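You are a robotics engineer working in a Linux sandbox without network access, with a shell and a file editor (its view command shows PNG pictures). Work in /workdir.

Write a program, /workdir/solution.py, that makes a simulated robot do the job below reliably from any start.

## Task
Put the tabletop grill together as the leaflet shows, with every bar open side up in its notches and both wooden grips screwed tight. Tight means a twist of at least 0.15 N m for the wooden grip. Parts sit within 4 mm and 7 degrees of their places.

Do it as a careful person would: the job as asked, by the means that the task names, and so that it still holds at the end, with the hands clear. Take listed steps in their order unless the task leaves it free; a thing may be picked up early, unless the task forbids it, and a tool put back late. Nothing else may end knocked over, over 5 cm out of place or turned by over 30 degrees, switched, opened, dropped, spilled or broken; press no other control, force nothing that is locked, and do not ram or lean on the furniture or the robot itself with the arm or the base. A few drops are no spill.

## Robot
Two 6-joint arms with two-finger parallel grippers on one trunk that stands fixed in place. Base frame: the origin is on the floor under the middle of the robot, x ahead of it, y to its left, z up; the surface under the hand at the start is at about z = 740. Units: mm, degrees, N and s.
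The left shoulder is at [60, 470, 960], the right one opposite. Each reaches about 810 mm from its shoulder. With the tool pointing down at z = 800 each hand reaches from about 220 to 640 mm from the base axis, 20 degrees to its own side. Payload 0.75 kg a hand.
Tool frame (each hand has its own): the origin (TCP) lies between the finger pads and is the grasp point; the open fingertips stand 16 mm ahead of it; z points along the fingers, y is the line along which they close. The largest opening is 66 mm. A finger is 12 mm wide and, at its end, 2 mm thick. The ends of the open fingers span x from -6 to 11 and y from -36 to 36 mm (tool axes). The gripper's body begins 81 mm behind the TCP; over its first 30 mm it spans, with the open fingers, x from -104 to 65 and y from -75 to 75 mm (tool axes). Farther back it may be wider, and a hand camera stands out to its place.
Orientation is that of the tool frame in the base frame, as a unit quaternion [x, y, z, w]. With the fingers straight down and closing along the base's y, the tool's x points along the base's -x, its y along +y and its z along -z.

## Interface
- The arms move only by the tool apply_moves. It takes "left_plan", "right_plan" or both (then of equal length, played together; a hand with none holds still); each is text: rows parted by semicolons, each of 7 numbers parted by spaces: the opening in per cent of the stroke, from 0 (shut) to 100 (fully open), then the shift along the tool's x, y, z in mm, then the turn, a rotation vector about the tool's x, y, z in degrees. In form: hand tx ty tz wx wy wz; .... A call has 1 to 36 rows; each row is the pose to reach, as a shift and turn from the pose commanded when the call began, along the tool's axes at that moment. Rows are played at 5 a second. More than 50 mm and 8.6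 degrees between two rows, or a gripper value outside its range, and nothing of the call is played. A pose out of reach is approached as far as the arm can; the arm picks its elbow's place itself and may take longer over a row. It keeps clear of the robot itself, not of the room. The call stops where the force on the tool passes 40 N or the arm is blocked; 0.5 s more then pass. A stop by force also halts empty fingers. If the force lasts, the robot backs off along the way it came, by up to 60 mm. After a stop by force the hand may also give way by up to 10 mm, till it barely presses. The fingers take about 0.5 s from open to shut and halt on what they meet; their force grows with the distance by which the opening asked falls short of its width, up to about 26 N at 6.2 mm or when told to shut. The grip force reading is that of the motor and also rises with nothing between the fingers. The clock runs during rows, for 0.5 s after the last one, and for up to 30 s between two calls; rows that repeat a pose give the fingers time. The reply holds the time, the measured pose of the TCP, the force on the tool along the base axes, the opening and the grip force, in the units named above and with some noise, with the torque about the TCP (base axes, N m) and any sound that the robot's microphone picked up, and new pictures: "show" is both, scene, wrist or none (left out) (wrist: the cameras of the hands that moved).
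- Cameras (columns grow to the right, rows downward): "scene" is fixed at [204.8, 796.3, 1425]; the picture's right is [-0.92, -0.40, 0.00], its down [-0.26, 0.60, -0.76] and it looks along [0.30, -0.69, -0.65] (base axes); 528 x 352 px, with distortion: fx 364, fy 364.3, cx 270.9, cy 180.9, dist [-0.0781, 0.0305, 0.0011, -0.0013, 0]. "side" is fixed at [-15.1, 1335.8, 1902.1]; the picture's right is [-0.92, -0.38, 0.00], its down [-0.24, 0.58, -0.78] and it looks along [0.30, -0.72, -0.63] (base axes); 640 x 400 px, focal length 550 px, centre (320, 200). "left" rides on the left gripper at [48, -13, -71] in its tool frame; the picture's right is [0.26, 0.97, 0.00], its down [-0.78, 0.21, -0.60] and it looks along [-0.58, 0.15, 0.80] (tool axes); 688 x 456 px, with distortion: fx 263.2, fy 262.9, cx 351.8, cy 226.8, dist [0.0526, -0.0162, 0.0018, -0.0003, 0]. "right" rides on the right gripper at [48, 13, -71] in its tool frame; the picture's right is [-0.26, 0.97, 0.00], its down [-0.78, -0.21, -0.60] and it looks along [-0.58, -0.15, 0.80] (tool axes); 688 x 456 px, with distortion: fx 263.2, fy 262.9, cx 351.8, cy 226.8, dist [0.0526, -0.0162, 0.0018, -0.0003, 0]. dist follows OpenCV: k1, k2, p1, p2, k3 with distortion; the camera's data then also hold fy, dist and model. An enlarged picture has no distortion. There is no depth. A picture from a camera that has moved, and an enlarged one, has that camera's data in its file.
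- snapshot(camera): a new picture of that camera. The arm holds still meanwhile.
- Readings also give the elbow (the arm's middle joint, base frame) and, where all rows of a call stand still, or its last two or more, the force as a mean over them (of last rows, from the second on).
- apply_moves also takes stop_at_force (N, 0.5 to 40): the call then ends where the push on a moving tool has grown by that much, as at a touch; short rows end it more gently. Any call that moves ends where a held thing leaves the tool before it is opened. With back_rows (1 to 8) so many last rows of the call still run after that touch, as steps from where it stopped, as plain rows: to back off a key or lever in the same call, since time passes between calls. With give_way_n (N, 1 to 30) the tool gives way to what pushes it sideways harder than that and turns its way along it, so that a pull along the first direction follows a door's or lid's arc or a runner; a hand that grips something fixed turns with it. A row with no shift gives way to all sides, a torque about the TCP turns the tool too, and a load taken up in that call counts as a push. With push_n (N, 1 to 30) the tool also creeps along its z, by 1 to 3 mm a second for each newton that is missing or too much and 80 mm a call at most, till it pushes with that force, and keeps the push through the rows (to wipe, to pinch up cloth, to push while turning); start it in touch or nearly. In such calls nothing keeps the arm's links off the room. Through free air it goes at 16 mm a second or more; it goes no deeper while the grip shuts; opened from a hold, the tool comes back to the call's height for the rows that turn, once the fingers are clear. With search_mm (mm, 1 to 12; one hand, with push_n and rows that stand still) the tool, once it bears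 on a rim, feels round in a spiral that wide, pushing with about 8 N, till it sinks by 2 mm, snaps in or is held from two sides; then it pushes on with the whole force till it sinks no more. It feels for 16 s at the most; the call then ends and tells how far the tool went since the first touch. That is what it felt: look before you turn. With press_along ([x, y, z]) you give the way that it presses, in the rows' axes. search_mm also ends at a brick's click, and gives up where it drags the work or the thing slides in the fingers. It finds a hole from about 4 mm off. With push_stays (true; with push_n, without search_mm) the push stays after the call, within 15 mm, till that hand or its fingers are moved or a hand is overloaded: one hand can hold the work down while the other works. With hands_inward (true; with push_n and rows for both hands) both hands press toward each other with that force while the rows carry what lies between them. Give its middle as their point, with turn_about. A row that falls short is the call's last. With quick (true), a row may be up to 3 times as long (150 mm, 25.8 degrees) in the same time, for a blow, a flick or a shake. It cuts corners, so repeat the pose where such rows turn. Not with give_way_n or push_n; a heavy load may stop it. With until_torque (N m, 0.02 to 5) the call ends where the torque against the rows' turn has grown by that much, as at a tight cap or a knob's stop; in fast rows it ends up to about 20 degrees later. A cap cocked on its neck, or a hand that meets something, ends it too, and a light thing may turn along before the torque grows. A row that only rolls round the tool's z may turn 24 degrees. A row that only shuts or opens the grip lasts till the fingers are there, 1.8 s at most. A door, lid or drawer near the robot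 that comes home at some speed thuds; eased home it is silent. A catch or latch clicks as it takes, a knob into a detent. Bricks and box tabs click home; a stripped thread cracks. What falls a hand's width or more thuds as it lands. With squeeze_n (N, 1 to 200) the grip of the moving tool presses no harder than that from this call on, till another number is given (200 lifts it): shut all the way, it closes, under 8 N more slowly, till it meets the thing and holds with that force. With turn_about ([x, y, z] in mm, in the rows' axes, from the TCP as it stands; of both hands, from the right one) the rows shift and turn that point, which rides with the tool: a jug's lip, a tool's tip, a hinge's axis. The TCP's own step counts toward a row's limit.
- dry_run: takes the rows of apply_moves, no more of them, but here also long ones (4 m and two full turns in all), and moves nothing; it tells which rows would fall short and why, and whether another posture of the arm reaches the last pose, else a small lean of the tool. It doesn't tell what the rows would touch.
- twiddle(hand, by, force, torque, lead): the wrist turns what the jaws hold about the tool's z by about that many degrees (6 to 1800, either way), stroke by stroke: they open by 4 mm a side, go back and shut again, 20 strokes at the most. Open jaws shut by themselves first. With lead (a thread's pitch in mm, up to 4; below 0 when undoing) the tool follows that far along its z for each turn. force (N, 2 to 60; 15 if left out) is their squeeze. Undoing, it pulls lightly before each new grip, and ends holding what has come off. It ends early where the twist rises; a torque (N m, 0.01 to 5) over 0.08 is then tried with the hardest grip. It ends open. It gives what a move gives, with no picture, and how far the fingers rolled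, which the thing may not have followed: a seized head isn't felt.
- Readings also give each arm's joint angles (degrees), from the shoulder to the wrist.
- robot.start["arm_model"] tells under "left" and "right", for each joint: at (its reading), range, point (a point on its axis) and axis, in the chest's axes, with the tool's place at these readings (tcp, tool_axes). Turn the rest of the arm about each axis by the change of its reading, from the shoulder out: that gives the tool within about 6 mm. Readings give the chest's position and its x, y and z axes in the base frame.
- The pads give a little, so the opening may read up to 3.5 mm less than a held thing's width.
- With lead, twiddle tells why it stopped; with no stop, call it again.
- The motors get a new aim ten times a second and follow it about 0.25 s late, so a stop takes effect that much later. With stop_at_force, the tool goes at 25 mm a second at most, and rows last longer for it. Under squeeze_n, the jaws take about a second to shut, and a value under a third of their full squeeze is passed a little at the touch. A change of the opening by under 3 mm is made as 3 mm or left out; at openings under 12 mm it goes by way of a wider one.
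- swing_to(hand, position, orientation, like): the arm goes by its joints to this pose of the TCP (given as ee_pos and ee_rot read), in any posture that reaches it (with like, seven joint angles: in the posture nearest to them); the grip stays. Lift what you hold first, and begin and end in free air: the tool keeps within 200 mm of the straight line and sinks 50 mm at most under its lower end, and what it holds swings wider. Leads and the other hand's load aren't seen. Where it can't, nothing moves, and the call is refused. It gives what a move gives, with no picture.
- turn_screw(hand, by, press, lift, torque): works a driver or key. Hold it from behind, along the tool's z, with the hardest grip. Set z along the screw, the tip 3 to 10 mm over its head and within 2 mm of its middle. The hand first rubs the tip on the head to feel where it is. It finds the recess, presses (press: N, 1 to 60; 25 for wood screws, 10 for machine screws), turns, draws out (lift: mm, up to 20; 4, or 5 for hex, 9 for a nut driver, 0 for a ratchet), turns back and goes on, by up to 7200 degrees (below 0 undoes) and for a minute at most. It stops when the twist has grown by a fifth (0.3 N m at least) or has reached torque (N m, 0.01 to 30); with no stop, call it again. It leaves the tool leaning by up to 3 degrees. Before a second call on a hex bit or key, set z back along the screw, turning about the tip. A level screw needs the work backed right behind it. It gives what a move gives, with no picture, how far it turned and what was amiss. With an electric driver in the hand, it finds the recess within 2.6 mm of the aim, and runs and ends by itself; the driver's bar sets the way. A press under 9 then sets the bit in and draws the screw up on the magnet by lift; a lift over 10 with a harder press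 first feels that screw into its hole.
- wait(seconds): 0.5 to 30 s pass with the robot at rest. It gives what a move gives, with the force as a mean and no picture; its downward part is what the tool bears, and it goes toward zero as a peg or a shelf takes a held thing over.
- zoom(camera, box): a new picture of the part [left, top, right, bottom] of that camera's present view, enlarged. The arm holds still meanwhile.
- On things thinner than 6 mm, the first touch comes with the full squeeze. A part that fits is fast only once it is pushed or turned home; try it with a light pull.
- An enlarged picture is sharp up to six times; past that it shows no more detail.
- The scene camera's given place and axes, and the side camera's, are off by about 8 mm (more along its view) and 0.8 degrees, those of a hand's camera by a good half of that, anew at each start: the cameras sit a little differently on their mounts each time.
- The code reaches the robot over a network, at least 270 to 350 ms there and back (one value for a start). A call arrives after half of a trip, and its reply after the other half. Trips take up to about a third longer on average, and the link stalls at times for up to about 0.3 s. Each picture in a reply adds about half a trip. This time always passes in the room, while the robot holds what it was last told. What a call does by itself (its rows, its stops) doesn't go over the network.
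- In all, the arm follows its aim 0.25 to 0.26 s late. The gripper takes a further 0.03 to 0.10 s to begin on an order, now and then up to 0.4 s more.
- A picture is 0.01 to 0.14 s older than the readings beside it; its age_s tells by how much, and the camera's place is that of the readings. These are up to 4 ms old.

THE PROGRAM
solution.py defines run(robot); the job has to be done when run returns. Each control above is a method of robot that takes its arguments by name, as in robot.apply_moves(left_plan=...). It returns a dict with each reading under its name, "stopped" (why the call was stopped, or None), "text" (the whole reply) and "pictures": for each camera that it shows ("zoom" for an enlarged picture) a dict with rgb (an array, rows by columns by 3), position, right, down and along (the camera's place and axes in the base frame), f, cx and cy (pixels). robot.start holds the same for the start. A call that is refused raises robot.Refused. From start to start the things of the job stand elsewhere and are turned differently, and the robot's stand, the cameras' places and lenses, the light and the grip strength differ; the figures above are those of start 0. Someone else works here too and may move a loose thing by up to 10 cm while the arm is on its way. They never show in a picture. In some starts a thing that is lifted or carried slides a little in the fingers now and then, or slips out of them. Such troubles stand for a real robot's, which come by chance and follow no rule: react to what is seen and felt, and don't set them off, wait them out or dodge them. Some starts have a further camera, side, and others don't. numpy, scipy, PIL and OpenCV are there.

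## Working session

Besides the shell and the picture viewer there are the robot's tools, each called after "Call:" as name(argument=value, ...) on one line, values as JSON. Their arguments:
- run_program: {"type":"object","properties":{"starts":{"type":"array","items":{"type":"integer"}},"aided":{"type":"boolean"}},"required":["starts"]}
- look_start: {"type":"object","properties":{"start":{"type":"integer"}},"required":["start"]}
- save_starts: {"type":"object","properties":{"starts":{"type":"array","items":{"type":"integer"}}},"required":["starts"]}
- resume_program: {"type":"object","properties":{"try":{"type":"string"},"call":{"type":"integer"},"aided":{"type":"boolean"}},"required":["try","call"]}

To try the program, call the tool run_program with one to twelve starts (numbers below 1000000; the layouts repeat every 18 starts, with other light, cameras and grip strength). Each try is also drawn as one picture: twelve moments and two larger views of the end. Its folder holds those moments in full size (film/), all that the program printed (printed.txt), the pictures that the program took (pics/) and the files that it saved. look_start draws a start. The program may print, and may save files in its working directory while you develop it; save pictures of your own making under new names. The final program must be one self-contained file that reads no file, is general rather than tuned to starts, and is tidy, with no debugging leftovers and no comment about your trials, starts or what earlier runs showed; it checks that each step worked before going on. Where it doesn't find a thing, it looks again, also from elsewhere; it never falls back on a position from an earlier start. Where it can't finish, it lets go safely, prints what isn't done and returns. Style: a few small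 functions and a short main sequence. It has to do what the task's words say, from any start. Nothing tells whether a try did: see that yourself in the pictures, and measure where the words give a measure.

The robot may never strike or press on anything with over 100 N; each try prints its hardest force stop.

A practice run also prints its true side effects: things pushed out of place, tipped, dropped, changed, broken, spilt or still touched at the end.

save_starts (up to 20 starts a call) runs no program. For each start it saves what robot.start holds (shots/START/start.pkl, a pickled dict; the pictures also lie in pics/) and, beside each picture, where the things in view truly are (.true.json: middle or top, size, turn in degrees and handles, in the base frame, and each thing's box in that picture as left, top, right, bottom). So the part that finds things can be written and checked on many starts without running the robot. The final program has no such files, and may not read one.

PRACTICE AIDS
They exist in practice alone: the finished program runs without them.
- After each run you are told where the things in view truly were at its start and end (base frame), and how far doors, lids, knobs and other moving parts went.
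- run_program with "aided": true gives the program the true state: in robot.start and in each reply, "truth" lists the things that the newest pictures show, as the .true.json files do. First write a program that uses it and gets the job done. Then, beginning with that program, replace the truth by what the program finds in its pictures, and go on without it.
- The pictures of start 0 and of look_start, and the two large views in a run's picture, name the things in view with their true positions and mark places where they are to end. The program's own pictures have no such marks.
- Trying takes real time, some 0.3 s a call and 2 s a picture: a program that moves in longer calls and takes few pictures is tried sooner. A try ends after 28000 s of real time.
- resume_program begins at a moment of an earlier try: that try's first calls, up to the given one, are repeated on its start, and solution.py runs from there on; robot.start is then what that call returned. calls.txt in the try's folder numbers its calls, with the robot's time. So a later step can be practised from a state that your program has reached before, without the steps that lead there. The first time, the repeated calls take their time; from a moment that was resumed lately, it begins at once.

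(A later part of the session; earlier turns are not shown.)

Call:
run_program(starts=[108,111,112,114,115,117,122,123])

```text
start 108: the program ran to its end; ended at 1761 s after 942 calls; force stops 0; side effects: none; picture: runs/030_start108/film.png
truly, at the start (base frame, mm): grill firebox middle [519.0, 34.0, 787.0], turned -177.0 degrees; grill bar middle [562.0, 484.0, 761.0], turned -105.0 degrees; grill bar middle [554.0, 455.0, 761.0], turned -105.0 degrees; grill bar middle [546.0, 426.0, 761.0], turned -105.0 degrees; grill bar middle [538.0, 397.0, 761.0], turned -105.0 degrees; grill bar middle [530.0, 368.0, 761.0], turned -105.0 degrees; grill bar middle [522.0, 339.0, 761.0], turned -105.0 degrees; grill bar middle [514.0, 310.0, 761.0], turned -105.0 degrees; notched bearer middle [517.0, -157.0, 766.0], turned -6.0 degrees; notched bearer middle [513.0, -195.0, 766.0], turned -6.0 degrees; grease gutter middle [509.0, -237.0, 756.0], turned -6.0 degrees; coal pan middle [441.0, -309.0, 767.0], turned -6.0 degrees; grease cup middle [569.0, -317.0, 765.0], turned -96.0 degrees; wooden grip middle [628.0, -298.0, 773.0], turned -96.0 degrees; wooden grip middle [623.0, -348.0, 773.0], turned -96.0 degrees; grill bar board middle [538.0, 397.0, 751.0], turned -105.0 degrees
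truly, at the end (base frame, mm): grill firebox middle [421.0, 89.0, 787.0], turned -108.0 degrees; grill bar middle [447.0, 112.0, 846.0], turned -108.0 degrees; grill bar middle [439.0, 83.0, 846.0], turned -108.0 degrees; grill bar middle [457.0, 140.0, 846.0], turned -108.0 degrees; grill bar middle [466.0, 169.0, 846.0], turned -108.0 degrees; grill bar middle [421.0, 26.0, 846.0], turned -108.0 degrees; grill bar middle [429.0, 55.0, 846.0], turned -108.0 degrees; grill bar middle [411.0, -3.0, 846.0], turned -108.0 degrees; notched bearer middle [485.0, 68.0, 830.0], turned 72.0 degrees; notched bearer middle [390.0, 99.0, 830.0], turned 72.0 degrees; grease gutter middle [354.0, 109.0, 826.0], turned 72.0 degrees; coal pan middle [439.0, 84.0, 808.0], turned -108.0 degrees; grease cup middle [347.0, 114.0, 776.0], turned -55.0 degrees; wooden grip middle [369.0, -71.0, 784.0], turned 173.0 degrees; wooden grip middle [472.0, 248.0, 784.0], turned 81.0 degrees; grill bar board middle [538.0, 396.0, 751.0], turned -105.0 degrees
A step failed: dropped for practice
A step failed: dropped for practice
A step failed: dropped for practice
A step failed: dropped for practice
The grill is put together.

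start 111: the program ran to its end; ended at 2624 s after 1342 calls; force stops 2, the hardest at 103 N; side effects: br gutter on the floor; picture: runs/030_start111/film.png
truly, at the start (base frame, mm): grill firebox middle [616.0, 85.0, 787.0], turned -90.0 degrees; grill bar middle [500.0, 545.0, 755.0], turned 69.0 degrees; grill bar middle [523.0, 483.0, 761.0], turned -97.0 degrees; grill bar middle [520.0, 453.0, 761.0], turned -97.0 degrees; grill bar middle [516.0, 423.0, 761.0], turned -97.0 degrees; grill bar middle [513.0, 394.0, 761.0], turned -97.0 degrees; grill bar middle [510.0, 364.0, 761.0], turned -97.0 degrees; grill bar middle [506.0, 334.0, 761.0], turned -97.0 degrees; notched bearer middle [542.0, -154.0, 766.0], turned -2.0 degrees; notched bearer middle [540.0, -192.0, 766.0], turned -2.0 degrees; grease gutter middle [539.0, -234.0, 756.0], turned -2.0 degrees; coal pan middle [463.0, -353.0, 767.0], turned 139.0 degrees; grease cup middle [604.0, -310.0, 765.0], turned -92.0 degrees; wooden grip middle [724.0, -276.0, 754.0], turned 169.0 degrees; wooden grip middle [660.0, -337.0, 773.0], turned -92.0 degrees; grill parts board middle [538.0, -248.0, 750.0], turned -92.0 degrees
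truly, at the end (base frame, mm): grill firebox middle [434.0, 91.0, 787.0], turned -88.0 degrees; grill bar middle [500.0, 546.0, 755.0], turned 69.0 degrees; grill bar middle [523.0, 484.0, 761.0], turned -97.0 degrees; grill bar middle [519.0, 454.0, 761.0], turned -97.0 degrees; grill bar middle [516.0, 424.0, 761.0], turned -97.0 degrees; grill bar middle [512.0, 394.0, 761.0], turned -97.0 degrees; grill bar middle [509.0, 365.0, 761.0], turned -97.0 degrees; grill bar middle [506.0, 335.0, 761.0], turned -97.0 degrees; notched bearer middle [477.0, -45.0, 761.0], turned -178.0 degrees; notched bearer middle [401.0, 91.0, 830.0], turned 92.0 degrees; grease gutter middle [281.0, 260.0, 8.0], turned -60.0 degrees; coal pan middle [452.0, 92.0, 808.0], turned -88.0 degrees; grease cup middle [-16.0, 201.0, 63.0], turned -110.0 degrees; wooden grip middle [439.0, -77.0, 784.0], turned -165.0 degrees; wooden grip middle [428.0, 259.0, 784.0], turned -70.0 degrees; grill parts board middle [539.0, -248.0, 750.0], turned -92.0 degrees
A step failed: dropped for practice
A step failed: dropped for practice
A step failed: the fingers shut to 0.0 mm on the bearer
A step failed: the fingers shut to 0.0 mm on the bearer
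A step failed: the fingers cannot get at the bearer
A step failed: the fingers cannot get at the bearer
A step failed: the bearer has moved
A step failed: no bearer could be taken to its place
A step failed: no bearer could be taken to its place
A step failed: no bearer could be taken to its place
A step failed: the fingers cannot get at the bearer
A step failed: the fingers cannot get at the bearer
A step failed: no bearer could be taken to its place
A step failed: the fingers shut to 0.0 mm on the bearer
A step failed: the bearer does not go in
A step failed: no room for the grasp
A step failed: stopped in row 6 (left hand): the force on the tool passed its limit at 103 N (the readings are from after the stop); the commanded pose is now the measured one
A step failed: stopped in row 7 (left hand): the force on the tool passed its limit at 40 N (the readings are from after the stop); the commanded pose is now the measured one
A step failed: stopped (left hand): the held thing left the tool; the commanded pose is now the measured one
A step failed: the bearer has moved
A step failed: the grease cup is not to be seen
A step failed: the grease gutter has moved
A step failed: the grease gutter has moved
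A step failed: the grease gutter has moved
A step failed: the grease gutter has moved
A step failed: the fingers cannot get at the grease gutter
A step failed: the fingers cannot get at the grease gutter
A step failed: the fingers cannot get at the grease gutter
A step failed: the fingers cannot get at the grease gutter
aborted by the development hooks

start 112: the program ran to its end; ended at 1031 s after 527 calls; force stops 0; side effects: none; picture: runs/030_start112/film.png
truly, at the start (base frame, mm): grill firebox middle [412.0, 11.0, 787.0], turned -24.0 degrees; grill bar middle [446.0, 430.0, 761.0], turned -119.0 degrees; grill bar middle [432.0, 404.0, 761.0], turned -119.0 degrees; grill bar middle [417.0, 377.0, 761.0], turned -119.0 degrees; grill bar middle [403.0, 351.0, 761.0], turned -119.0 degrees; grill bar middle [388.0, 325.0, 761.0], turned -119.0 degrees; grill bar middle [374.0, 298.0, 761.0], turned -119.0 degrees; grill bar middle [360.0, 272.0, 761.0], turned -119.0 degrees; notched bearer middle [400.0, -201.0, 766.0], turned 0.0 degrees; notched bearer middle [400.0, -239.0, 766.0], turned 0.0 degrees; grease gutter middle [400.0, -281.0, 756.0], turned 0.0 degrees; coal pan middle [346.0, -403.0, 767.0], turned 98.0 degrees; grease cup middle [439.0, -341.0, 765.0], turned 19.0 degrees; wooden grip middle [544.0, -323.0, 762.0], turned -116.0 degrees; wooden grip middle [525.0, -380.0, 773.0], turned -90.0 degrees; grill parts board middle [400.0, -295.0, 750.0], turned -90.0 degrees
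truly, at the end (base frame, mm): grill firebox middle [387.0, 30.0, 787.0], turned -52.0 degrees; grill bar middle [435.0, 407.0, 766.0], turned -119.0 degrees; grill bar middle [429.0, 396.0, 761.0], turned -119.0 degrees; grill bar middle [413.0, 371.0, 761.0], turned -119.0 degrees; grill bar middle [399.0, 345.0, 761.0], turned -119.0 degrees; grill bar middle [384.0, 318.0, 761.0], turned -119.0 degrees; grill bar middle [369.0, 292.0, 761.0], turned -119.0 degrees; grill bar middle [355.0, 266.0, 761.0], turned -119.0 degrees; notched bearer middle [361.0, 11.0, 830.0], turned -52.0 degrees; notched bearer middle [440.0, 71.0, 830.0], turned -52.0 degrees; grease gutter middle [333.0, -14.0, 826.0], turned -52.0 degrees; coal pan middle [403.0, 41.0, 808.0], turned -52.0 degrees; grease cup middle [326.0, -17.0, 776.0], turned 33.0 degrees; wooden grip middle [309.0, -98.0, 765.0], turned -57.0 degrees; wooden grip middle [269.0, -28.0, 765.0], turned -37.0 degrees; grill bar board middle [399.0, 345.0, 751.0], turned -119.0 degrees
A step failed: the fingers shut to 0.7 mm on the bar
A step failed: a pose was out of reach
A step failed: a pose was out of reach
A step failed: it found no way there; nothing moved
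A step failed: a pose was out of reach
A step failed: it found no way there; nothing moved
A step failed: a pose was out of reach
A step failed: it found no way there; nothing moved
A step failed: a pose was out of reach
A step failed: it found no way there; nothing moved
A step failed: a pose was out of reach
A step failed: it found no way there; nothing moved
A step failed: a pose was out of reach
A step failed: it found no way there; nothing moved
A step failed: a pose was out of reach
A step failed: it found no way there; nothing moved
A step failed: a pose was out of reach
A step failed: it found no way there; nothing moved
A step failed: a pose was out of reach
A step failed: it found no way there; nothing moved
A step failed: a pose was out of reach
A step failed: it found no way there; nothing moved
A step failed: a pose was out of reach
A step failed: it found no way there; nothing moved
A step failed: a pose was out of reach
A step failed: it found no way there; nothing moved
A step failed: a pose was out of reach
aborted by the development hooks

start 114: the program ran to its end; ended at 1957 s after 1075 calls; force stops 0; side effects: none; picture: runs/030_start114/film.png
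truly, at the start (base frame, mm): grill firebox middle [428.0, -60.0, 787.0], turned 6.0 degrees; grill bar middle [328.0, 393.0, 761.0], turned -93.0 degrees; grill bar middle [326.0, 363.0, 761.0], turned -93.0 degrees; grill bar middle [325.0, 333.0, 761.0], turned -93.0 degrees; grill bar middle [323.0, 303.0, 761.0], turned -93.0 degrees; grill bar middle [322.0, 273.0, 761.0], turned -93.0 degrees; grill bar middle [320.0, 243.0, 761.0], turned -93.0 degrees; grill bar middle [318.0, 213.0, 761.0], turned -93.0 degrees; notched bearer middle [410.0, -258.0, 766.0], turned -2.0 degrees; notched bearer middle [409.0, -296.0, 766.0], turned -2.0 degrees; grease gutter middle [408.0, -338.0, 756.0], turned -2.0 degrees; coal pan middle [345.0, -414.0, 767.0], turned -2.0 degrees; grease cup middle [473.0, -414.0, 765.0], turned -92.0 degrees; wooden grip middle [531.0, -391.0, 773.0], turned -92.0 degrees; wooden grip middle [529.0, -441.0, 773.0], turned -92.0 degrees; grill parts board middle [407.0, -352.0, 750.0], turned -92.0 degrees
truly, at the end (base frame, mm): grill firebox middle [393.0, -24.0, 787.0], turned -48.0 degrees; grill bar middle [366.0, 32.0, 846.0], turned 131.0 degrees; grill bar middle [346.0, 55.0, 846.0], turned 131.0 degrees; grill bar middle [387.0, 10.0, 846.0], turned 131.0 degrees; grill bar middle [407.0, -12.0, 846.0], turned 131.0 degrees; grill bar middle [467.0, -79.0, 846.0], turned 131.0 degrees; grill bar middle [447.0, -57.0, 846.0], turned 131.0 degrees; grill bar middle [427.0, -35.0, 846.0], turned 131.0 degrees; notched bearer middle [444.0, 20.0, 830.0], turned 132.0 degrees; notched bearer middle [368.0, -45.0, 831.0], turned 132.0 degrees; grease gutter middle [341.0, -71.0, 826.0], turned -48.0 degrees; coal pan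 middle [406.0, -13.0, 808.0], turned -48.0 degrees; grease cup middle [335.0, -76.0, 776.0], turned -61.0 degrees; wooden grip middle [505.0, -150.0, 784.0], turned 137.0 degrees; wooden grip middle [281.0, 101.0, 784.0], turned -101.0 degrees; grill parts board middle [404.0, -356.0, 750.0], turned -92.0 degrees
A step failed: dropped for practice
A step failed: dropped for practice
A step failed: stopped in row 5 (left hand): the held thing left the tool; the commanded pose is now the measured one
A step failed: the fingers have met something over the bar
A step failed: stopped in row 4 (left hand): the held thing left the tool; the commanded pose is now the measured one
A step failed: the fingers shut to 0.0 mm on the wooden grip
The grill is put together.

start 115: the program ran to its end; ended at 2302 s after 1144 calls; force stops 0; side effects: none; picture: runs/030_start115/film.png
truly, at the start (base frame, mm): grill firebox middle [424.0, 80.0, 787.0], turned 175.0 degrees; grill bar middle [338.0, 504.0, 761.0], turned -81.0 degrees; grill bar middle [342.0, 474.0, 761.0], turned -81.0 degrees; grill bar middle [347.0, 444.0, 761.0], turned -81.0 degrees; grill bar middle [351.0, 415.0, 761.0], turned -81.0 degrees; grill bar middle [356.0, 385.0, 761.0], turned -81.0 degrees; grill bar middle [360.0, 355.0, 761.0], turned -81.0 degrees; grill bar middle [365.0, 326.0, 761.0], turned -81.0 degrees; notched bearer middle [400.0, -151.0, 766.0], turned 0.0 degrees; notched bearer middle [400.0, -189.0, 766.0], turned 0.0 degrees; grease gutter middle [400.0, -231.0, 756.0], turned 0.0 degrees; coal pan middle [315.0, -328.0, 767.0], turned -6.0 degrees; grease cup middle [468.0, -305.0, 765.0], turned -90.0 degrees; wooden grip middle [525.0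, -280.0, 773.0], turned -90.0 degrees; wooden grip middle [513.0, -353.0, 762.0], turned -159.0 degrees; grill bar board middle [351.0, 415.0, 751.0], turned -81.0 degrees
truly, at the end (base frame, mm): grill firebox middle [408.0, 109.0, 787.0], turned -148.0 degrees; grill bar middle [470.0, 126.0, 845.0], turned -148.0 degrees; grill bar middle [394.0, 78.0, 845.0], turned -148.0 degrees; grill bar middle [419.0, 94.0, 845.0], turned -148.0 degrees; grill bar middle [343.0, 46.0, 845.0], turned -148.0 degrees; grill bar middle [369.0, 62.0, 845.0], turned -148.0 degrees; grill bar middle [444.0, 110.0, 845.0], turned -148.0 degrees; grill bar middle [495.0, 142.0, 845.0], turned -148.0 degrees; notched bearer middle [445.0, 52.0, 830.0], turned 32.0 degrees; notched bearer middle [392.0, 137.0, 830.0], turned -148.0 degrees; grease gutter middle [405.0, 110.0, 817.0], turned -147.0 degrees; coal pan middle [418.0, 96.0, 808.0], turned -148.0 degrees; grease cup middle [368.0, 175.0, 776.0], turned -95.0 degrees; wooden grip middle [266.0, 20.0, 784.0], turned -39.0 degrees; wooden grip middle [551.0, 198.0, 784.0], turned 9.0 degrees; grill bar board middle [351.0, 416.0, 751.0], turned -81.0 degrees
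A step failed: dropped for practice
A step failed: dropped for practice
A step failed: dropped for practice
A step failed: dropped for practice
A step failed: no grease gutter could be taken to its place
A step failed: no room for the grasp
A step failed: the fingers shut to 0.8 mm on the grease gutter
A step failed: the fingers shut to 0.0 mm on the grease gutter
A step failed: the fingers shut to 0.0 mm on the grease gutter
A step failed: the grease gutter has moved
A step failed: the fingers cannot get at the grease gutter
A step failed: the fingers cannot get at the grease gutter
A step failed: the fingers cannot get at the grease gutter
A step failed: the fingers cannot get at the grease gutter
A step failed: the fingers cannot get at the grease gutter
A step failed: the fingers cannot get at the grease gutter
A step failed: the fingers cannot get at the grease gutter
A step failed: the fingers cannot get at the grease gutter
A step failed: the fingers cannot get at the grease gutter
A step failed: the fingers cannot get at the grease gutter
Not done: grease gutter

start 117: the program ran to its end; ended at 2222 s after 1057 calls; force stops 0; side effects: none; picture: runs/030_start117/film.png
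truly, at the start (base frame, mm): grill firebox middle [415.0, -10.0, 787.0], turned -90.0 degrees; grill bar middle [499.0, 453.0, 746.0], turned -78.0 degrees; grill bar middle [454.0, 375.0, 761.0], turned -87.0 degrees; grill bar middle [456.0, 345.0, 761.0], turned -87.0 degrees; grill bar middle [458.0, 315.0, 761.0], turned -87.0 degrees; grill bar middle [460.0, 285.0, 761.0], turned -87.0 degrees; grill bar middle [462.0, 255.0, 761.0], turned -87.0 degrees; grill bar middle [464.0, 225.0, 761.0], turned -87.0 degrees; notched bearer middle [395.0, -257.0, 766.0], turned -2.0 degrees; notched bearer middle [394.0, -295.0, 766.0], turned -2.0 degrees; grease gutter middle [392.0, -337.0, 756.0], turned -2.0 degrees; coal pan middle [330.0, -413.0, 767.0], turned -2.0 degrees; grease cup middle [458.0, -413.0, 765.0], turned -92.0 degrees; wooden grip middle [516.0, -390.0, 773.0], turned -92.0 degrees; wooden grip middle [514.0, -440.0, 773.0], turned -92.0 degrees; grill parts board middle [392.0, -351.0, 750.0], turned -92.0 degrees
truly, at the end (base frame, mm): grill firebox middle [416.0, -10.0, 787.0], turned -90.0 degrees; grill bar middle [435.0, 79.0, 845.0], turned 90.0 degrees; grill bar middle [435.0, -101.0, 845.0], turned 90.0 degrees; grill bar middle [433.0, -71.0, 845.0], turned -90.0 degrees; grill bar middle [434.0, -11.0, 845.0], turned 90.0 degrees; grill bar middle [433.0, -41.0, 845.0], turned 90.0 degrees; grill bar middle [432.0, 49.0, 845.0], turned -90.0 degrees; grill bar middle [432.0, 19.0, 845.0], turned -90.0 degrees; notched bearer middle [483.0, -11.0, 830.0], turned 90.0 degrees; notched bearer middle [384.0, -11.0, 830.0], turned -90.0 degrees; grease gutter middle [346.0, -9.0, 826.0], turned 90.0 degrees; coal pan middle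 [434.0, -9.0, 808.0], turned -90.0 degrees; grease cup middle [685.0, -258.0, 756.0], turned -176.0 degrees; wooden grip middle [416.0, -178.0, 784.0], turned -13.0 degrees; wooden grip middle [416.0, 158.0, 784.0], turned -74.0 degrees; grill parts board middle [391.0, -351.0, 750.0], turned -92.0 degrees
A step failed: dropped for practice
A step failed: no grease cup could be taken to its place
A step failed: no grease cup could be taken to its place
A step failed: no grease cup could be taken to its place
A step failed: no grease cup could be taken to its place
A step failed: the fingers cannot get at the grease cup
A step failed: no grease cup could be taken to its place
A step failed: the fingers shut to 0.0 mm on the grease gutter
A step failed: dropped for practice
A step failed: dropped for practice
A step failed: dropped for practice
A step failed: the bar does not go in
A step failed: the fingers cannot get at the grease cup
A step failed: the fingers cannot get at the grease cup
A step failed: the fingers cannot get at the grease cup
A step failed: no grease cup could be taken to its place
A step failed: the fingers cannot get at the grease cup
A step failed: the fingers cannot get at the grease cup
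A step failed: the fingers cannot get at the grease cup
Not done: grease cup

start 122: the program ran to its end; ended at 4507 s after 1968 calls; force stops 0; side effects: none; picture: runs/030_start122/film.png
truly, at the start (base frame, mm): grill firebox middle [465.0, -132.0, 787.0], turned -178.0 degrees; grill bar middle [436.0, 325.0, 761.0], turned -113.0 degrees; grill bar middle [424.0, 298.0, 761.0], turned -113.0 degrees; grill bar middle [412.0, 270.0, 761.0], turned -113.0 degrees; grill bar middle [401.0, 242.0, 761.0], turned -113.0 degrees; grill bar middle [389.0, 215.0, 761.0], turned -113.0 degrees; grill bar middle [377.0, 187.0, 761.0], turned -113.0 degrees; grill bar middle [365.0, 160.0, 761.0], turned -113.0 degrees; notched bearer middle [473.0, -294.0, 766.0], turned -4.0 degrees; notched bearer middle [470.0, -332.0, 766.0], turned -4.0 degrees; grease gutter middle [467.0, -374.0, 756.0], turned -4.0 degrees; coal pan middle [402.0, -448.0, 767.0], turned -4.0 degrees; grease cup middle [523.0, -432.0, 765.0], turned 153.0 degrees; wooden grip middle [589.0, -432.0, 773.0], turned -94.0 degrees; wooden grip middle [513.0, -492.0, 762.0], turned -97.0 degrees; grill bar board middle [401.0, 242.0, 751.0], turned -113.0 degrees
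truly, at the end (base frame, mm): grill firebox middle [419.0, -76.0, 787.0], turned 137.0 degrees; grill bar middle [385.0, -67.0, 845.0], turned -43.0 degrees; grill bar middle [407.0, -88.0, 845.0], turned 137.0 degrees; grill bar middle [363.0, -47.0, 845.0], turned -43.0 degrees; grill bar middle [341.0, -27.0, 845.0], turned -43.0 degrees; grill bar middle [429.0, -108.0, 845.0], turned -43.0 degrees; grill bar middle [472.0, -150.0, 845.0], turned 137.0 degrees; grill bar middle [450.0, -129.0, 845.0], turned -43.0 degrees; notched bearer middle [372.0, -124.0, 830.0], turned -43.0 degrees; notched bearer middle [441.0, -51.0, 830.0], turned -43.0 degrees; grease gutter middle [467.0, -23.0, 826.0], turned 137.0 degrees; coal pan middle [407.0, -87.0, 808.0], turned -43.0 degrees; grease cup middle [473.0, -19.0, 776.0], turned -61.0 degrees; wooden grip middle [297.0, 40.0, 784.0], turned 52.0 degrees; wooden grip middle [136.0, 146.0, 60.0], turned 179.0 degrees; grill bar board middle [400.0, 241.0, 751.0], turned -113.0 degrees
A step failed: dropped for practice
A step failed: dropped for practice
A step failed: no wooden grip could be taken to its place
A step failed: no wooden grip could be taken to its place
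A step failed: no wooden grip could be taken to its place
A step failed: no wooden grip could be taken to its place
A step failed: no wooden grip could be taken to its place
A step failed: no wooden grip could be taken to its place
A step failed: no wooden grip could be taken to its place
A step failed: no wooden grip could be taken to its place
A step failed: no wooden grip could be taken to its place
A step failed: no wooden grip could be taken to its place
aborted by the development hooks

start 123: the program ran to its end; ended at 1737 s after 896 calls; force stops 0; side effects: none; picture: runs/030_start123/film.png
truly, at the start (base frame, mm): grill firebox middle [465.0, -10.0, 787.0], turned -90.0 degrees; grill bar middle [555.0, 444.0, 752.0], turned 91.0 degrees; grill bar middle [458.0, 397.0, 761.0], turned -99.0 degrees; grill bar middle [453.0, 367.0, 761.0], turned -99.0 degrees; grill bar middle [448.0, 337.0, 761.0], turned -99.0 degrees; grill bar middle [444.0, 308.0, 761.0], turned -99.0 degrees; grill bar middle [439.0, 278.0, 761.0], turned -99.0 degrees; grill bar middle [435.0, 249.0, 761.0], turned -99.0 degrees; notched bearer middle [443.0, -257.0, 766.0], turned 3.0 degrees; notched bearer middle [445.0, -295.0, 766.0], turned 3.0 degrees; grease gutter middle [447.0, -337.0, 756.0], turned 3.0 degrees; coal pan middle [360.0, -444.0, 767.0], turned 177.0 degrees; grease cup middle [518.0, -408.0, 765.0], turned -87.0 degrees; wooden grip middle [574.0, -380.0, 773.0], turned -87.0 degrees; wooden grip middle [576.0, -475.0, 756.0], turned 172.0 degrees; grill bar board middle [448.0, 337.0, 751.0], turned -99.0 degrees
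truly, at the end (base frame, mm): grill firebox middle [429.0, 2.0, 787.0], turned -101.0 degrees; grill bar middle [464.0, 86.0, 846.0], turned 79.0 degrees; grill bar middle [429.0, -91.0, 846.0], turned 79.0 degrees; grill bar middle [435.0, -61.0, 846.0], turned 79.0 degrees; grill bar middle [453.0, 27.0, 846.0], turned 79.0 degrees; grill bar middle [446.0, -2.0, 846.0], turned 79.0 degrees; grill bar middle [458.0, 57.0, 846.0], turned 79.0 degrees; grill bar middle [441.0, -32.0, 846.0], turned -101.0 degrees; notched bearer middle [495.0, -11.0, 830.0], turned 79.0 degrees; notched bearer middle [397.0, 7.0, 830.0], turned 78.0 degrees; grease gutter middle [360.0, 15.0, 826.0], turned 79.0 degrees; coal pan middle [448.0, -1.0, 808.0], turned 79.0 degrees; grease cup middle [353.0, 17.0, 776.0], turned -93.0 degrees; wooden grip middle [462.0, 166.0, 784.0], turned -84.0 degrees; wooden grip middle [396.0, -163.0, 784.0], turned 15.0 degrees; grill bar board middle [449.0, 339.0, 751.0], turned -99.0 degrees
A step failed: dropped for practice
A step failed: dropped for practice
A step failed: the fingers have slid off the wooden grip
The grill is put together.
```

```bash
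cd /workdir; grep -n "pick bar" runs/030_start112/log.txt | head -3; awk '/pick bar/{f=1} f' runs/030_start112/log.txt | cut -c1-230 | head -50; sed -n 44,183p src/g_motion.py
```

```text
528:[ 434   842] pick bar13 c=[439.7 414.3 761. ] yaw=151.4 tilt=0.6
557:[ 454   888] pick bar13 c=[460.1 410.8 773.7] yaw=151.7 tilt=127.8
[ 434   842] pick bar13 c=[439.7 414.3 761. ] yaw=151.4 tilt=0.6
[ 435   856]     move left 11 err [ 3.2  -1.08 -0.11] 0.23 dq [ 0.1   0.4  -0.62 -0.02 -0.    0.19] F [-10.0, 0.6, 0.3] w 65.9
[ 437   857]   see 437 left f275 rack2:63/0.73/1.3 bar8:280/0.64/0.8 bar9:104/0.66/1.4 bar10:107/0.63/0.7 bar11!:163/0.30/1.2 bar12!:122/0.40/0.9 bar13:297/0.68/0.5
[ 438   860]     move left 6 err [0.79 0.02 0.82] 0.17 dq [-0.02 -0.09 -0.07 -0.01 -0.02 -0.  ] F [2.7, 0.4, 4.3] w 23.8
[ 439   861]     nudge left moved [-0.02 -0.05 -6.22] err [ 0.88 -0.02 -0.21] max 0.9 elbow 111 F [2.5, 0.8, 4.4]
[ 440   862]     nudge left moved [-1.3  -0.19 -4.33] err [-0.47 -0.17  0.02] max 0.5 elbow 111 F [1.3, 0.1, 4.7]
[ 441   863]     nudge left moved [-0.6   0.5  -3.42] err [-1.08  0.36 -0.15] max 1.1 elbow 111 F [1.3, 0.2, 4.8]
[ 444   868]     move left 6 err [ 0.96 -0.16  0.6 ] 0.12 dq [-0.02  0.01 -0.17  0.06  0.06 -0.03] F [-0.3, -0.1, -7.8] w 23.8
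[ 445   870]     move left 3 err [-0.31  0.08 -0.56] 0.14 dq [ 0.   -0.06  0.23 -0.01 -0.3   0.04] F [1.0, -0.6, -7.0] w 65.9
[ 445   870] TROUBLE the fingers shut to 0.7 mm on the bar
[ 445   870] FIND bar13 (np.float64(439.4526623489569), np.float64(413.71095546358737))
[ 446   872]     move left 6 err [-0.28 -1.15 -1.1 ] 0.23 dq [ 0.07 -0.11  0.35  0.2  -0.37  0.02] F [1.0, -1.0, -5.4] w 65.9
[ 448   874]   see 448 left f420 rack2:234/0.68/3.0 bar8!:388/0.49/1.0 bar9:224/0.86/0.5 bar10:337/0.72/0.6 bar11!:388/0.46/0.5 bar12!:384/0.30/1.8 bar14!:154/0.49/0.2
[ 448   874]   hunt bar13 8 lost
[ 448   874]   hunt bar13 3 c=[448.6 425.9 772.1] yaw=-28.8 tilt=161.1
[ 448   874] VERIFY bar13 [447.49 424.11 778.38] -0.95
[ 449   881]     move left 7 err [0.8  0.14 0.81] 0.50 dq [-0.07 -0.05 -0.15  0.02 -0.06  0.3 ] F [-9.6, 7.5, 0.4] w 65.9
[ 451   882]   see 451 left f478 rack2:122/0.47/0.4 bar8:387/0.63/2.1 bar10!:133/0.17/0.1 bar11!:452/0.27/3.0 bar12:446/0.74/1.4
[ 452   886]     move left 7 err [-0.23  0.79  2.22] 0.29 dq [-0.09 -0.35  0.15 -0.03 -0.06 -0.18] F [-1.4, -0.5, -5.1] w 65.9
[ 454   888]   see 454 left f507 rack2:184/0.42/4.2 bar8:390/0.71/1.9 bar9:366/0.82/2.1 bar10:501/0.79/0.4 bar11:253/0.63/0.9 bar12:256/0.75/0.8 bar14:130/0.86/1.0
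[ 454   888]   hunt bar13 21 c=[460.1 410.8 773.7] yaw=151.7 tilt=127.8
[ 454   888] verified True c=[460.1 410.8 773.7] yaw=151.7 tilt=127.8
[ 454   888] route bar8 19.6 left [  0.  -0.   0.   0.   7. -10.] relay [396.  35. 840.] 1.0
[ 454   888] route bar9 22.5 left [  0.  -0.   0.   0.   7. -10.] relay [396.  35. 840.] 1.0
[ 454   888] route bar10 14.2 left [ 0.  8.  0. 30.  0. -9.] relay [396.  35. 840.] 1.0
[ 454   888] route bar11 inf left [  0. -40.   0.  30.   0. -11.] goal
[ 454   888] route bar12 19.6 left [  0.  -0.   0.   0.  -7. -10.] relay [396.  35. 840.] 1.0
[ 454   888] route bar13 25.8 left [  0.   8.   0.   0.  -7. -10.] relay [396.  35. 840.] 1.0
[ 454   888] route bar14 20.5 left [  0.  -0.   0.   0.  -7. -10.] relay [396.  35. 840.] 1.0
[ 454   888] pick bar13 c=[460.1 410.8 773.7] yaw=151.7 tilt=127.8
[ 455   912]     move left 6 err [1.77 0.28 0.17] 0.40 dq [ 0.12  0.3  -0.8  -0.25  0.26  0.27] F [-5.0, -1.2, 2.4] w 65.9
[ 457   914]   see 457 left f275 firebox0:237/0.56/3.6 rack2!:96/0.11/0.1 bearer6:60/0.73/0.2 bearer7:84/0.49/0.2 bar8:340/0.72/0.6 bar9:143/0.97/0.6 bar10:276/0.71/0.3 bar11!:166/0.31/0.7 bar12:144/0.78/0.2 bar13:389/0.66/0.7 bar
[ 458   917]     move left 6 err [1.04 0.93 0.85] 0.29 dq [-0.03 -0.   -0.32 -0.18  0.15 -0.06] F [14.0, 3.6, -6.5] w 15.8
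[ 459   918]     nudge left moved [ 0.46 -1.43  0.77] err [ 1.53 -0.53  1.61] max 1.7 elbow 73 F [12.0, 3.1, -5.9]
[ 460   919]     nudge left moved [-1.98  0.77 -3.06] err [-0.44  0.31 -1.51] max 0.7 elbow 74 F [14.9, 1.8, -5.5]
[ 461   920]     nudge left moved [-1.74 -1.67 -0.42] err [0.02 1.36 1.54] max 1.5 elbow 74 F [13.2, 2.9, -5.8]
[ 462   921]     nudge left moved [-2.67 -3.24 -5.51] err [-0.58  0.55 -1.07] max 0.9 elbow 75 F [14.1, 4.1, -7.2]
[ 463   922]     nudge left moved [ 0.37 -1.52 -0.02] err [1.22 0.72 1.03] max 1.6 elbow 75 F [12.2, 4.1, -5.6]
[ 464   923]     nudge left moved [-2.42 -2.13 -1.79] err [-1.28 -1.36 -0.75] max 1.9 elbow 76 F [13.1, 2.7, -5.3]
[ 465   924]     nudge left moved [1.84 1.07 1.61] err [ 0.59 -0.22  0.8 ] max 0.7 elbow 76 F [-0.1, -0.7, -4.5]
[ 466   925] picked w 0.0 [0.   0.18 0.   0.26 0.   3.6 ]
[ 466   925] lower bar13
[ 467   929]     move right 13 err [ 0.    1.84 -1.84] 0.37 dq [ 0.35  0.24  0.12  0.03 -0.01  0.4 ] F [8.9, 3.1, 5.0] w 65.5
[ 469   937]     move left 16 err [ 0.12 -1.13  0.05] 0.52 dq [ 0.04 -0.07  0.12  0.03 -0.4  -0.33] F [1.6, -1.9, 4.4] w 0.0
[ 471   938]   see 471 left f275 firebox0:205/0.55/2.3 board1:65/0.56/0.2 pan3:223/0.78/1.2 bearer6:138/0.83/0.2 bar13!:96/0.13/0.7
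[ 471   938]     held bar13 [0.   0.18 0.   0.26 0.   3.6 ] c=[397.7  33.7 868. ] yaw=-142.2 tilt=0.6 seat3 [ 0.56  0.09 -0.6  -0.48  2.9  21.44] sd [0.76 4.12 0.76 3.2  0.42 3.16]
[ 472   944]     move right 10 err [ 0.7  -1.66  0.29] 0.34 dq [-0.12 -0.26  0.31 -0.23 -0.17  0.02] F [-15.7, -10.2, -5.6] w 65.5
[ 474   945]   see 474 right f501 firebox0:423/0.82/1.9 rack2!:78/0.38/0.1 pan3:342/0.89/0.2 gutter5:316/0.68/0.2 bearer6:153/0.85/0.2 bearer7:227/0.87/0.3 bar8!:59/0.47/0.1 bar9!:28/0.36/0.1 bar11!:61/0.22/0.1 bar13!:360/0.36/13.
[ 474   945]     held bar13 [0.   0.18 0.   0.26 0.   3.6 ] c=[397.6  34.1 864.9] yaw=-141.9 tilt=0.3 seat3 [ 0.27  0.09 -0.36 -0.71  2.51 18.3 ] sd [0.76 4.12 0.76 3.2  0.42 3.16]
[ 474   945]   see 471 left f275 bar13!:84/0.07/44.4

def order(world, control, **arguments):
    """Calls one of the robot's controls and takes the readings."""
    try:
        reply = getattr(world.robot, control)(**arguments)
    except world.robot.Refused as refusal:
        raise Trouble(refusal)
    for arm in world.arms:
        arm.read(reply)
    return reply


def note_stop(arm, reply):
    """After a stop, or a pose out of reach, the commanded pose is no longer known well."""
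    reason = reply["stopped"] or ("out of reach" in reply["text"] and "a pose was out of reach")
    if reason:
        arm.aim, arm.sense, arm.adrift = arm.q + lead(arm, arm.q, 0), np.zeros(6), True
        if arm.held and "left the tool" in reason:
            arm.held.lose()
    return reason


def lead(arm, q, sense):
    """How far ahead of each joint its aim lies while it turns in this sense. The shoulder's grows with its load."""
    load = 0.68 * np.sin((q[1] + 11) * DEG) + 0.41 * np.sin((q[1] + q[2]) * DEG)
    play, sag = np.array([[0.13, 0.47 + 0.78 * load, 0.38, 0.17, 0.19, 0.13], [0, 1.68 * load, 0.33, 0, 0.1, 0]])
    return sense * play - sag - arm.trim


def swing(world, arm, q):
    """Goes to joint angles by the robot's own means, after which the commanded pose is known."""
    aim = q + lead(arm, q, 0)
    T = forward(arm.side, aim)
    reply = order(world, "swing_to", hand=arm.name, position=T[:3, 3].tolist(), like=np.insert(q, 2, 0).tolist(),
                  orientation=Rotation.from_matrix(T[:3, :3]).as_quat().tolist())
    arm.aim, arm.sense, arm.adrift = aim, np.zeros(6), False
    if note_stop(arm, reply):
        raise Trouble(reply["stopped"])


def command(world, arm, aims, **options):
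    """Sends joint aims as rows; returns why the robot stopped, if it did."""
    for first in range(0, len(aims), 22):
        part = np.array(aims[first:first + 22])
        steps = step_of(inv(forward(arm.side, arm.aim)) @ forward(arm.side, part))
        rows = ";".join(" ".join(f"{v:.3f}" for v in (arm.opening / OPEN * 100, *step[3:], *step[:3])) for step in steps)
        reply = order(world, "apply_moves", squeeze_n=arm.squeeze, **{arm.name + "_plan": rows}, **options)
        arm.aim = part[-1]
        if reason := note_stop(arm, reply):
            return reason


def between(arm, start, end, stride=45.0):
    """Joint angles on the way from start to end, at most stride apart."""
    T = forward(arm.side, np.linspace(start, end, 9))
    steps = step_of(inv(T[:-1]) @ T[1:])
    count = 8 * max(norm(steps[:, 3:], axis=1).max() / stride, norm(steps[:, :3], axis=1).max() / 7.5)
    return list(np.linspace(start, end, int(count) + 2)[1:])


def follow(world, arm, path, onward=False):
    """Goes along joint angles, each joint led by as much as it trails. onward builds on the lead that it has now."""
    at, aims = arm.q, [arm.aim]
    extra = onward * (arm.aim - at - lead(arm, at, arm.sense))
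    for q in path:
        moves = abs(q - at) > 0.03
        arm.sense, at = np.where(moves, np.sign(q - at), arm.sense), np.where(moves, q, at)
        aims += between(arm, aims[-1], at + lead(arm, at, arm.sense) + extra)
    world.drift(arm, abs(np.diff([arm.q, *path], axis=0)).sum(0))
    if reason := command(world, arm, aims[1:] + aims[-1:] * (not onward)):
        raise Trouble(reason)


def line(arm, start, end, stride):
    step = step_of(inv(start) @ end)
    count = int(max(norm(step[3:]) / stride, norm(step[:3]) / 5)) + 1
    return list(arm.joints(start @ frame(np.outer(np.arange(1, count + 1) / count, step))))


def nudge(world, arm, tool, marks, least=0.55):
    """A short step that brings marks (tool axes) to where they are at a tool pose.
    Shoulder and elbow have much play, so they turn back only for more than least degrees."""
    points, twists, weights = carry(arm.tool(), marks), arm.tool_slopes(arm.q)[:, :6].T, (1, 1, 0.5)
    J = ((np.cross(twists[:, None, :3] * DEG, points) + twists[:, None, 3:]) * weights).reshape(6, -1).T
    error = ((carry(tool, marks) - points) * weights).ravel()
    if abs(error).max() > 60:
        raise Trouble("the hand is far from its place")
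    step = np.linalg.lstsq(J, error, rcond=None)[0]
    free = (step * arm.sense >= 0) | (abs(step) > (0, least, least, 0, 0, 0))
    follow(world, arm, [arm.q + np.linalg.lstsq(J * free, error, rcond=None)[0]], onward=True)


def settle(world, arm, tool, marks, within):
    """Corrects in free air until the marks are at their places."""
    for _ in range(4):
        if norm((carry(arm.tool(), marks) - carry(tool, marks)) * (1, 1, 0.3), axis=1).max() < within:
            break
        nudge(world, arm, tool, marks)


def is_in_way(arm, path, other):
    return arm_gap(arm, np.array(path), other, other.q).min() < 15


def way(world, arm, goal, relief):
    """The lowest clear path to joint angles, if there is one: straight up, across by the joints, straight down."""
    points, ends, other = bulk(arm), arm.tool(np.array([arm.q, goal])), world.other(arm)
    heights = (0, 25, 50, 80, 120, 170, 230, 300)
    for up, down in sorted(itertools.product(heights, heights), key=sum):
        rise = line(arm, ends[0], shift(z=up) @ ends[0], 15) if up else [arm.q]
        fall = line(arm, ends[1], shift(z=down) @ ends[1], 25)[::-1] if down else []
        across = between(arm, rise[-1], (fall + [goal])[0], 15)
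        path = rise + across[2::3] + fall + [goal]
        if joint_room(np.array(path)).min() < -6 or other.held and goal is not HOME and is_in_way(arm, path, other):
            continue
        if relief.room(carry(arm.tool(np.array(rise[-1:] + across)), points), 10).min() > 12:
            return path


def travel(world, arm, goal):
    """Goes to joint angles through free air; the other arm makes room unless it holds something."""
    if arm.adrift:
        arm.adrift = False
        swing(world, arm, arm.joints(shift(z=20) @ arm.tool()).clip(JOINT_LOW - 3, JOINT_HIGH))
    other, path = world.other(arm), way(world, arm, goal, obstacles(world))
    if path is None:
        raise Trouble("no clear way")
    if goal is not HOME and norm(other.q - HOME) > 5 and is_in_way(arm, path, other):
        travel(world, other, HOME)
    follow(world, arm, path)
    arm.trim += 0.1 * (arm.q - goal).clip(-0.5, 0.5) * (abs(path[0] - goal) > 3)


def set_opening(world, arm, opening):
    """Lets the arm go slack where it is and moves the fingers."""
    arm.opening, arm.sense = opening, 0.5 * arm.sense
    aims = between(arm, arm.aim, arm.q + lead(arm, arm.q, arm.sense))
    command(world, arm, aims + aims[-1:])
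```

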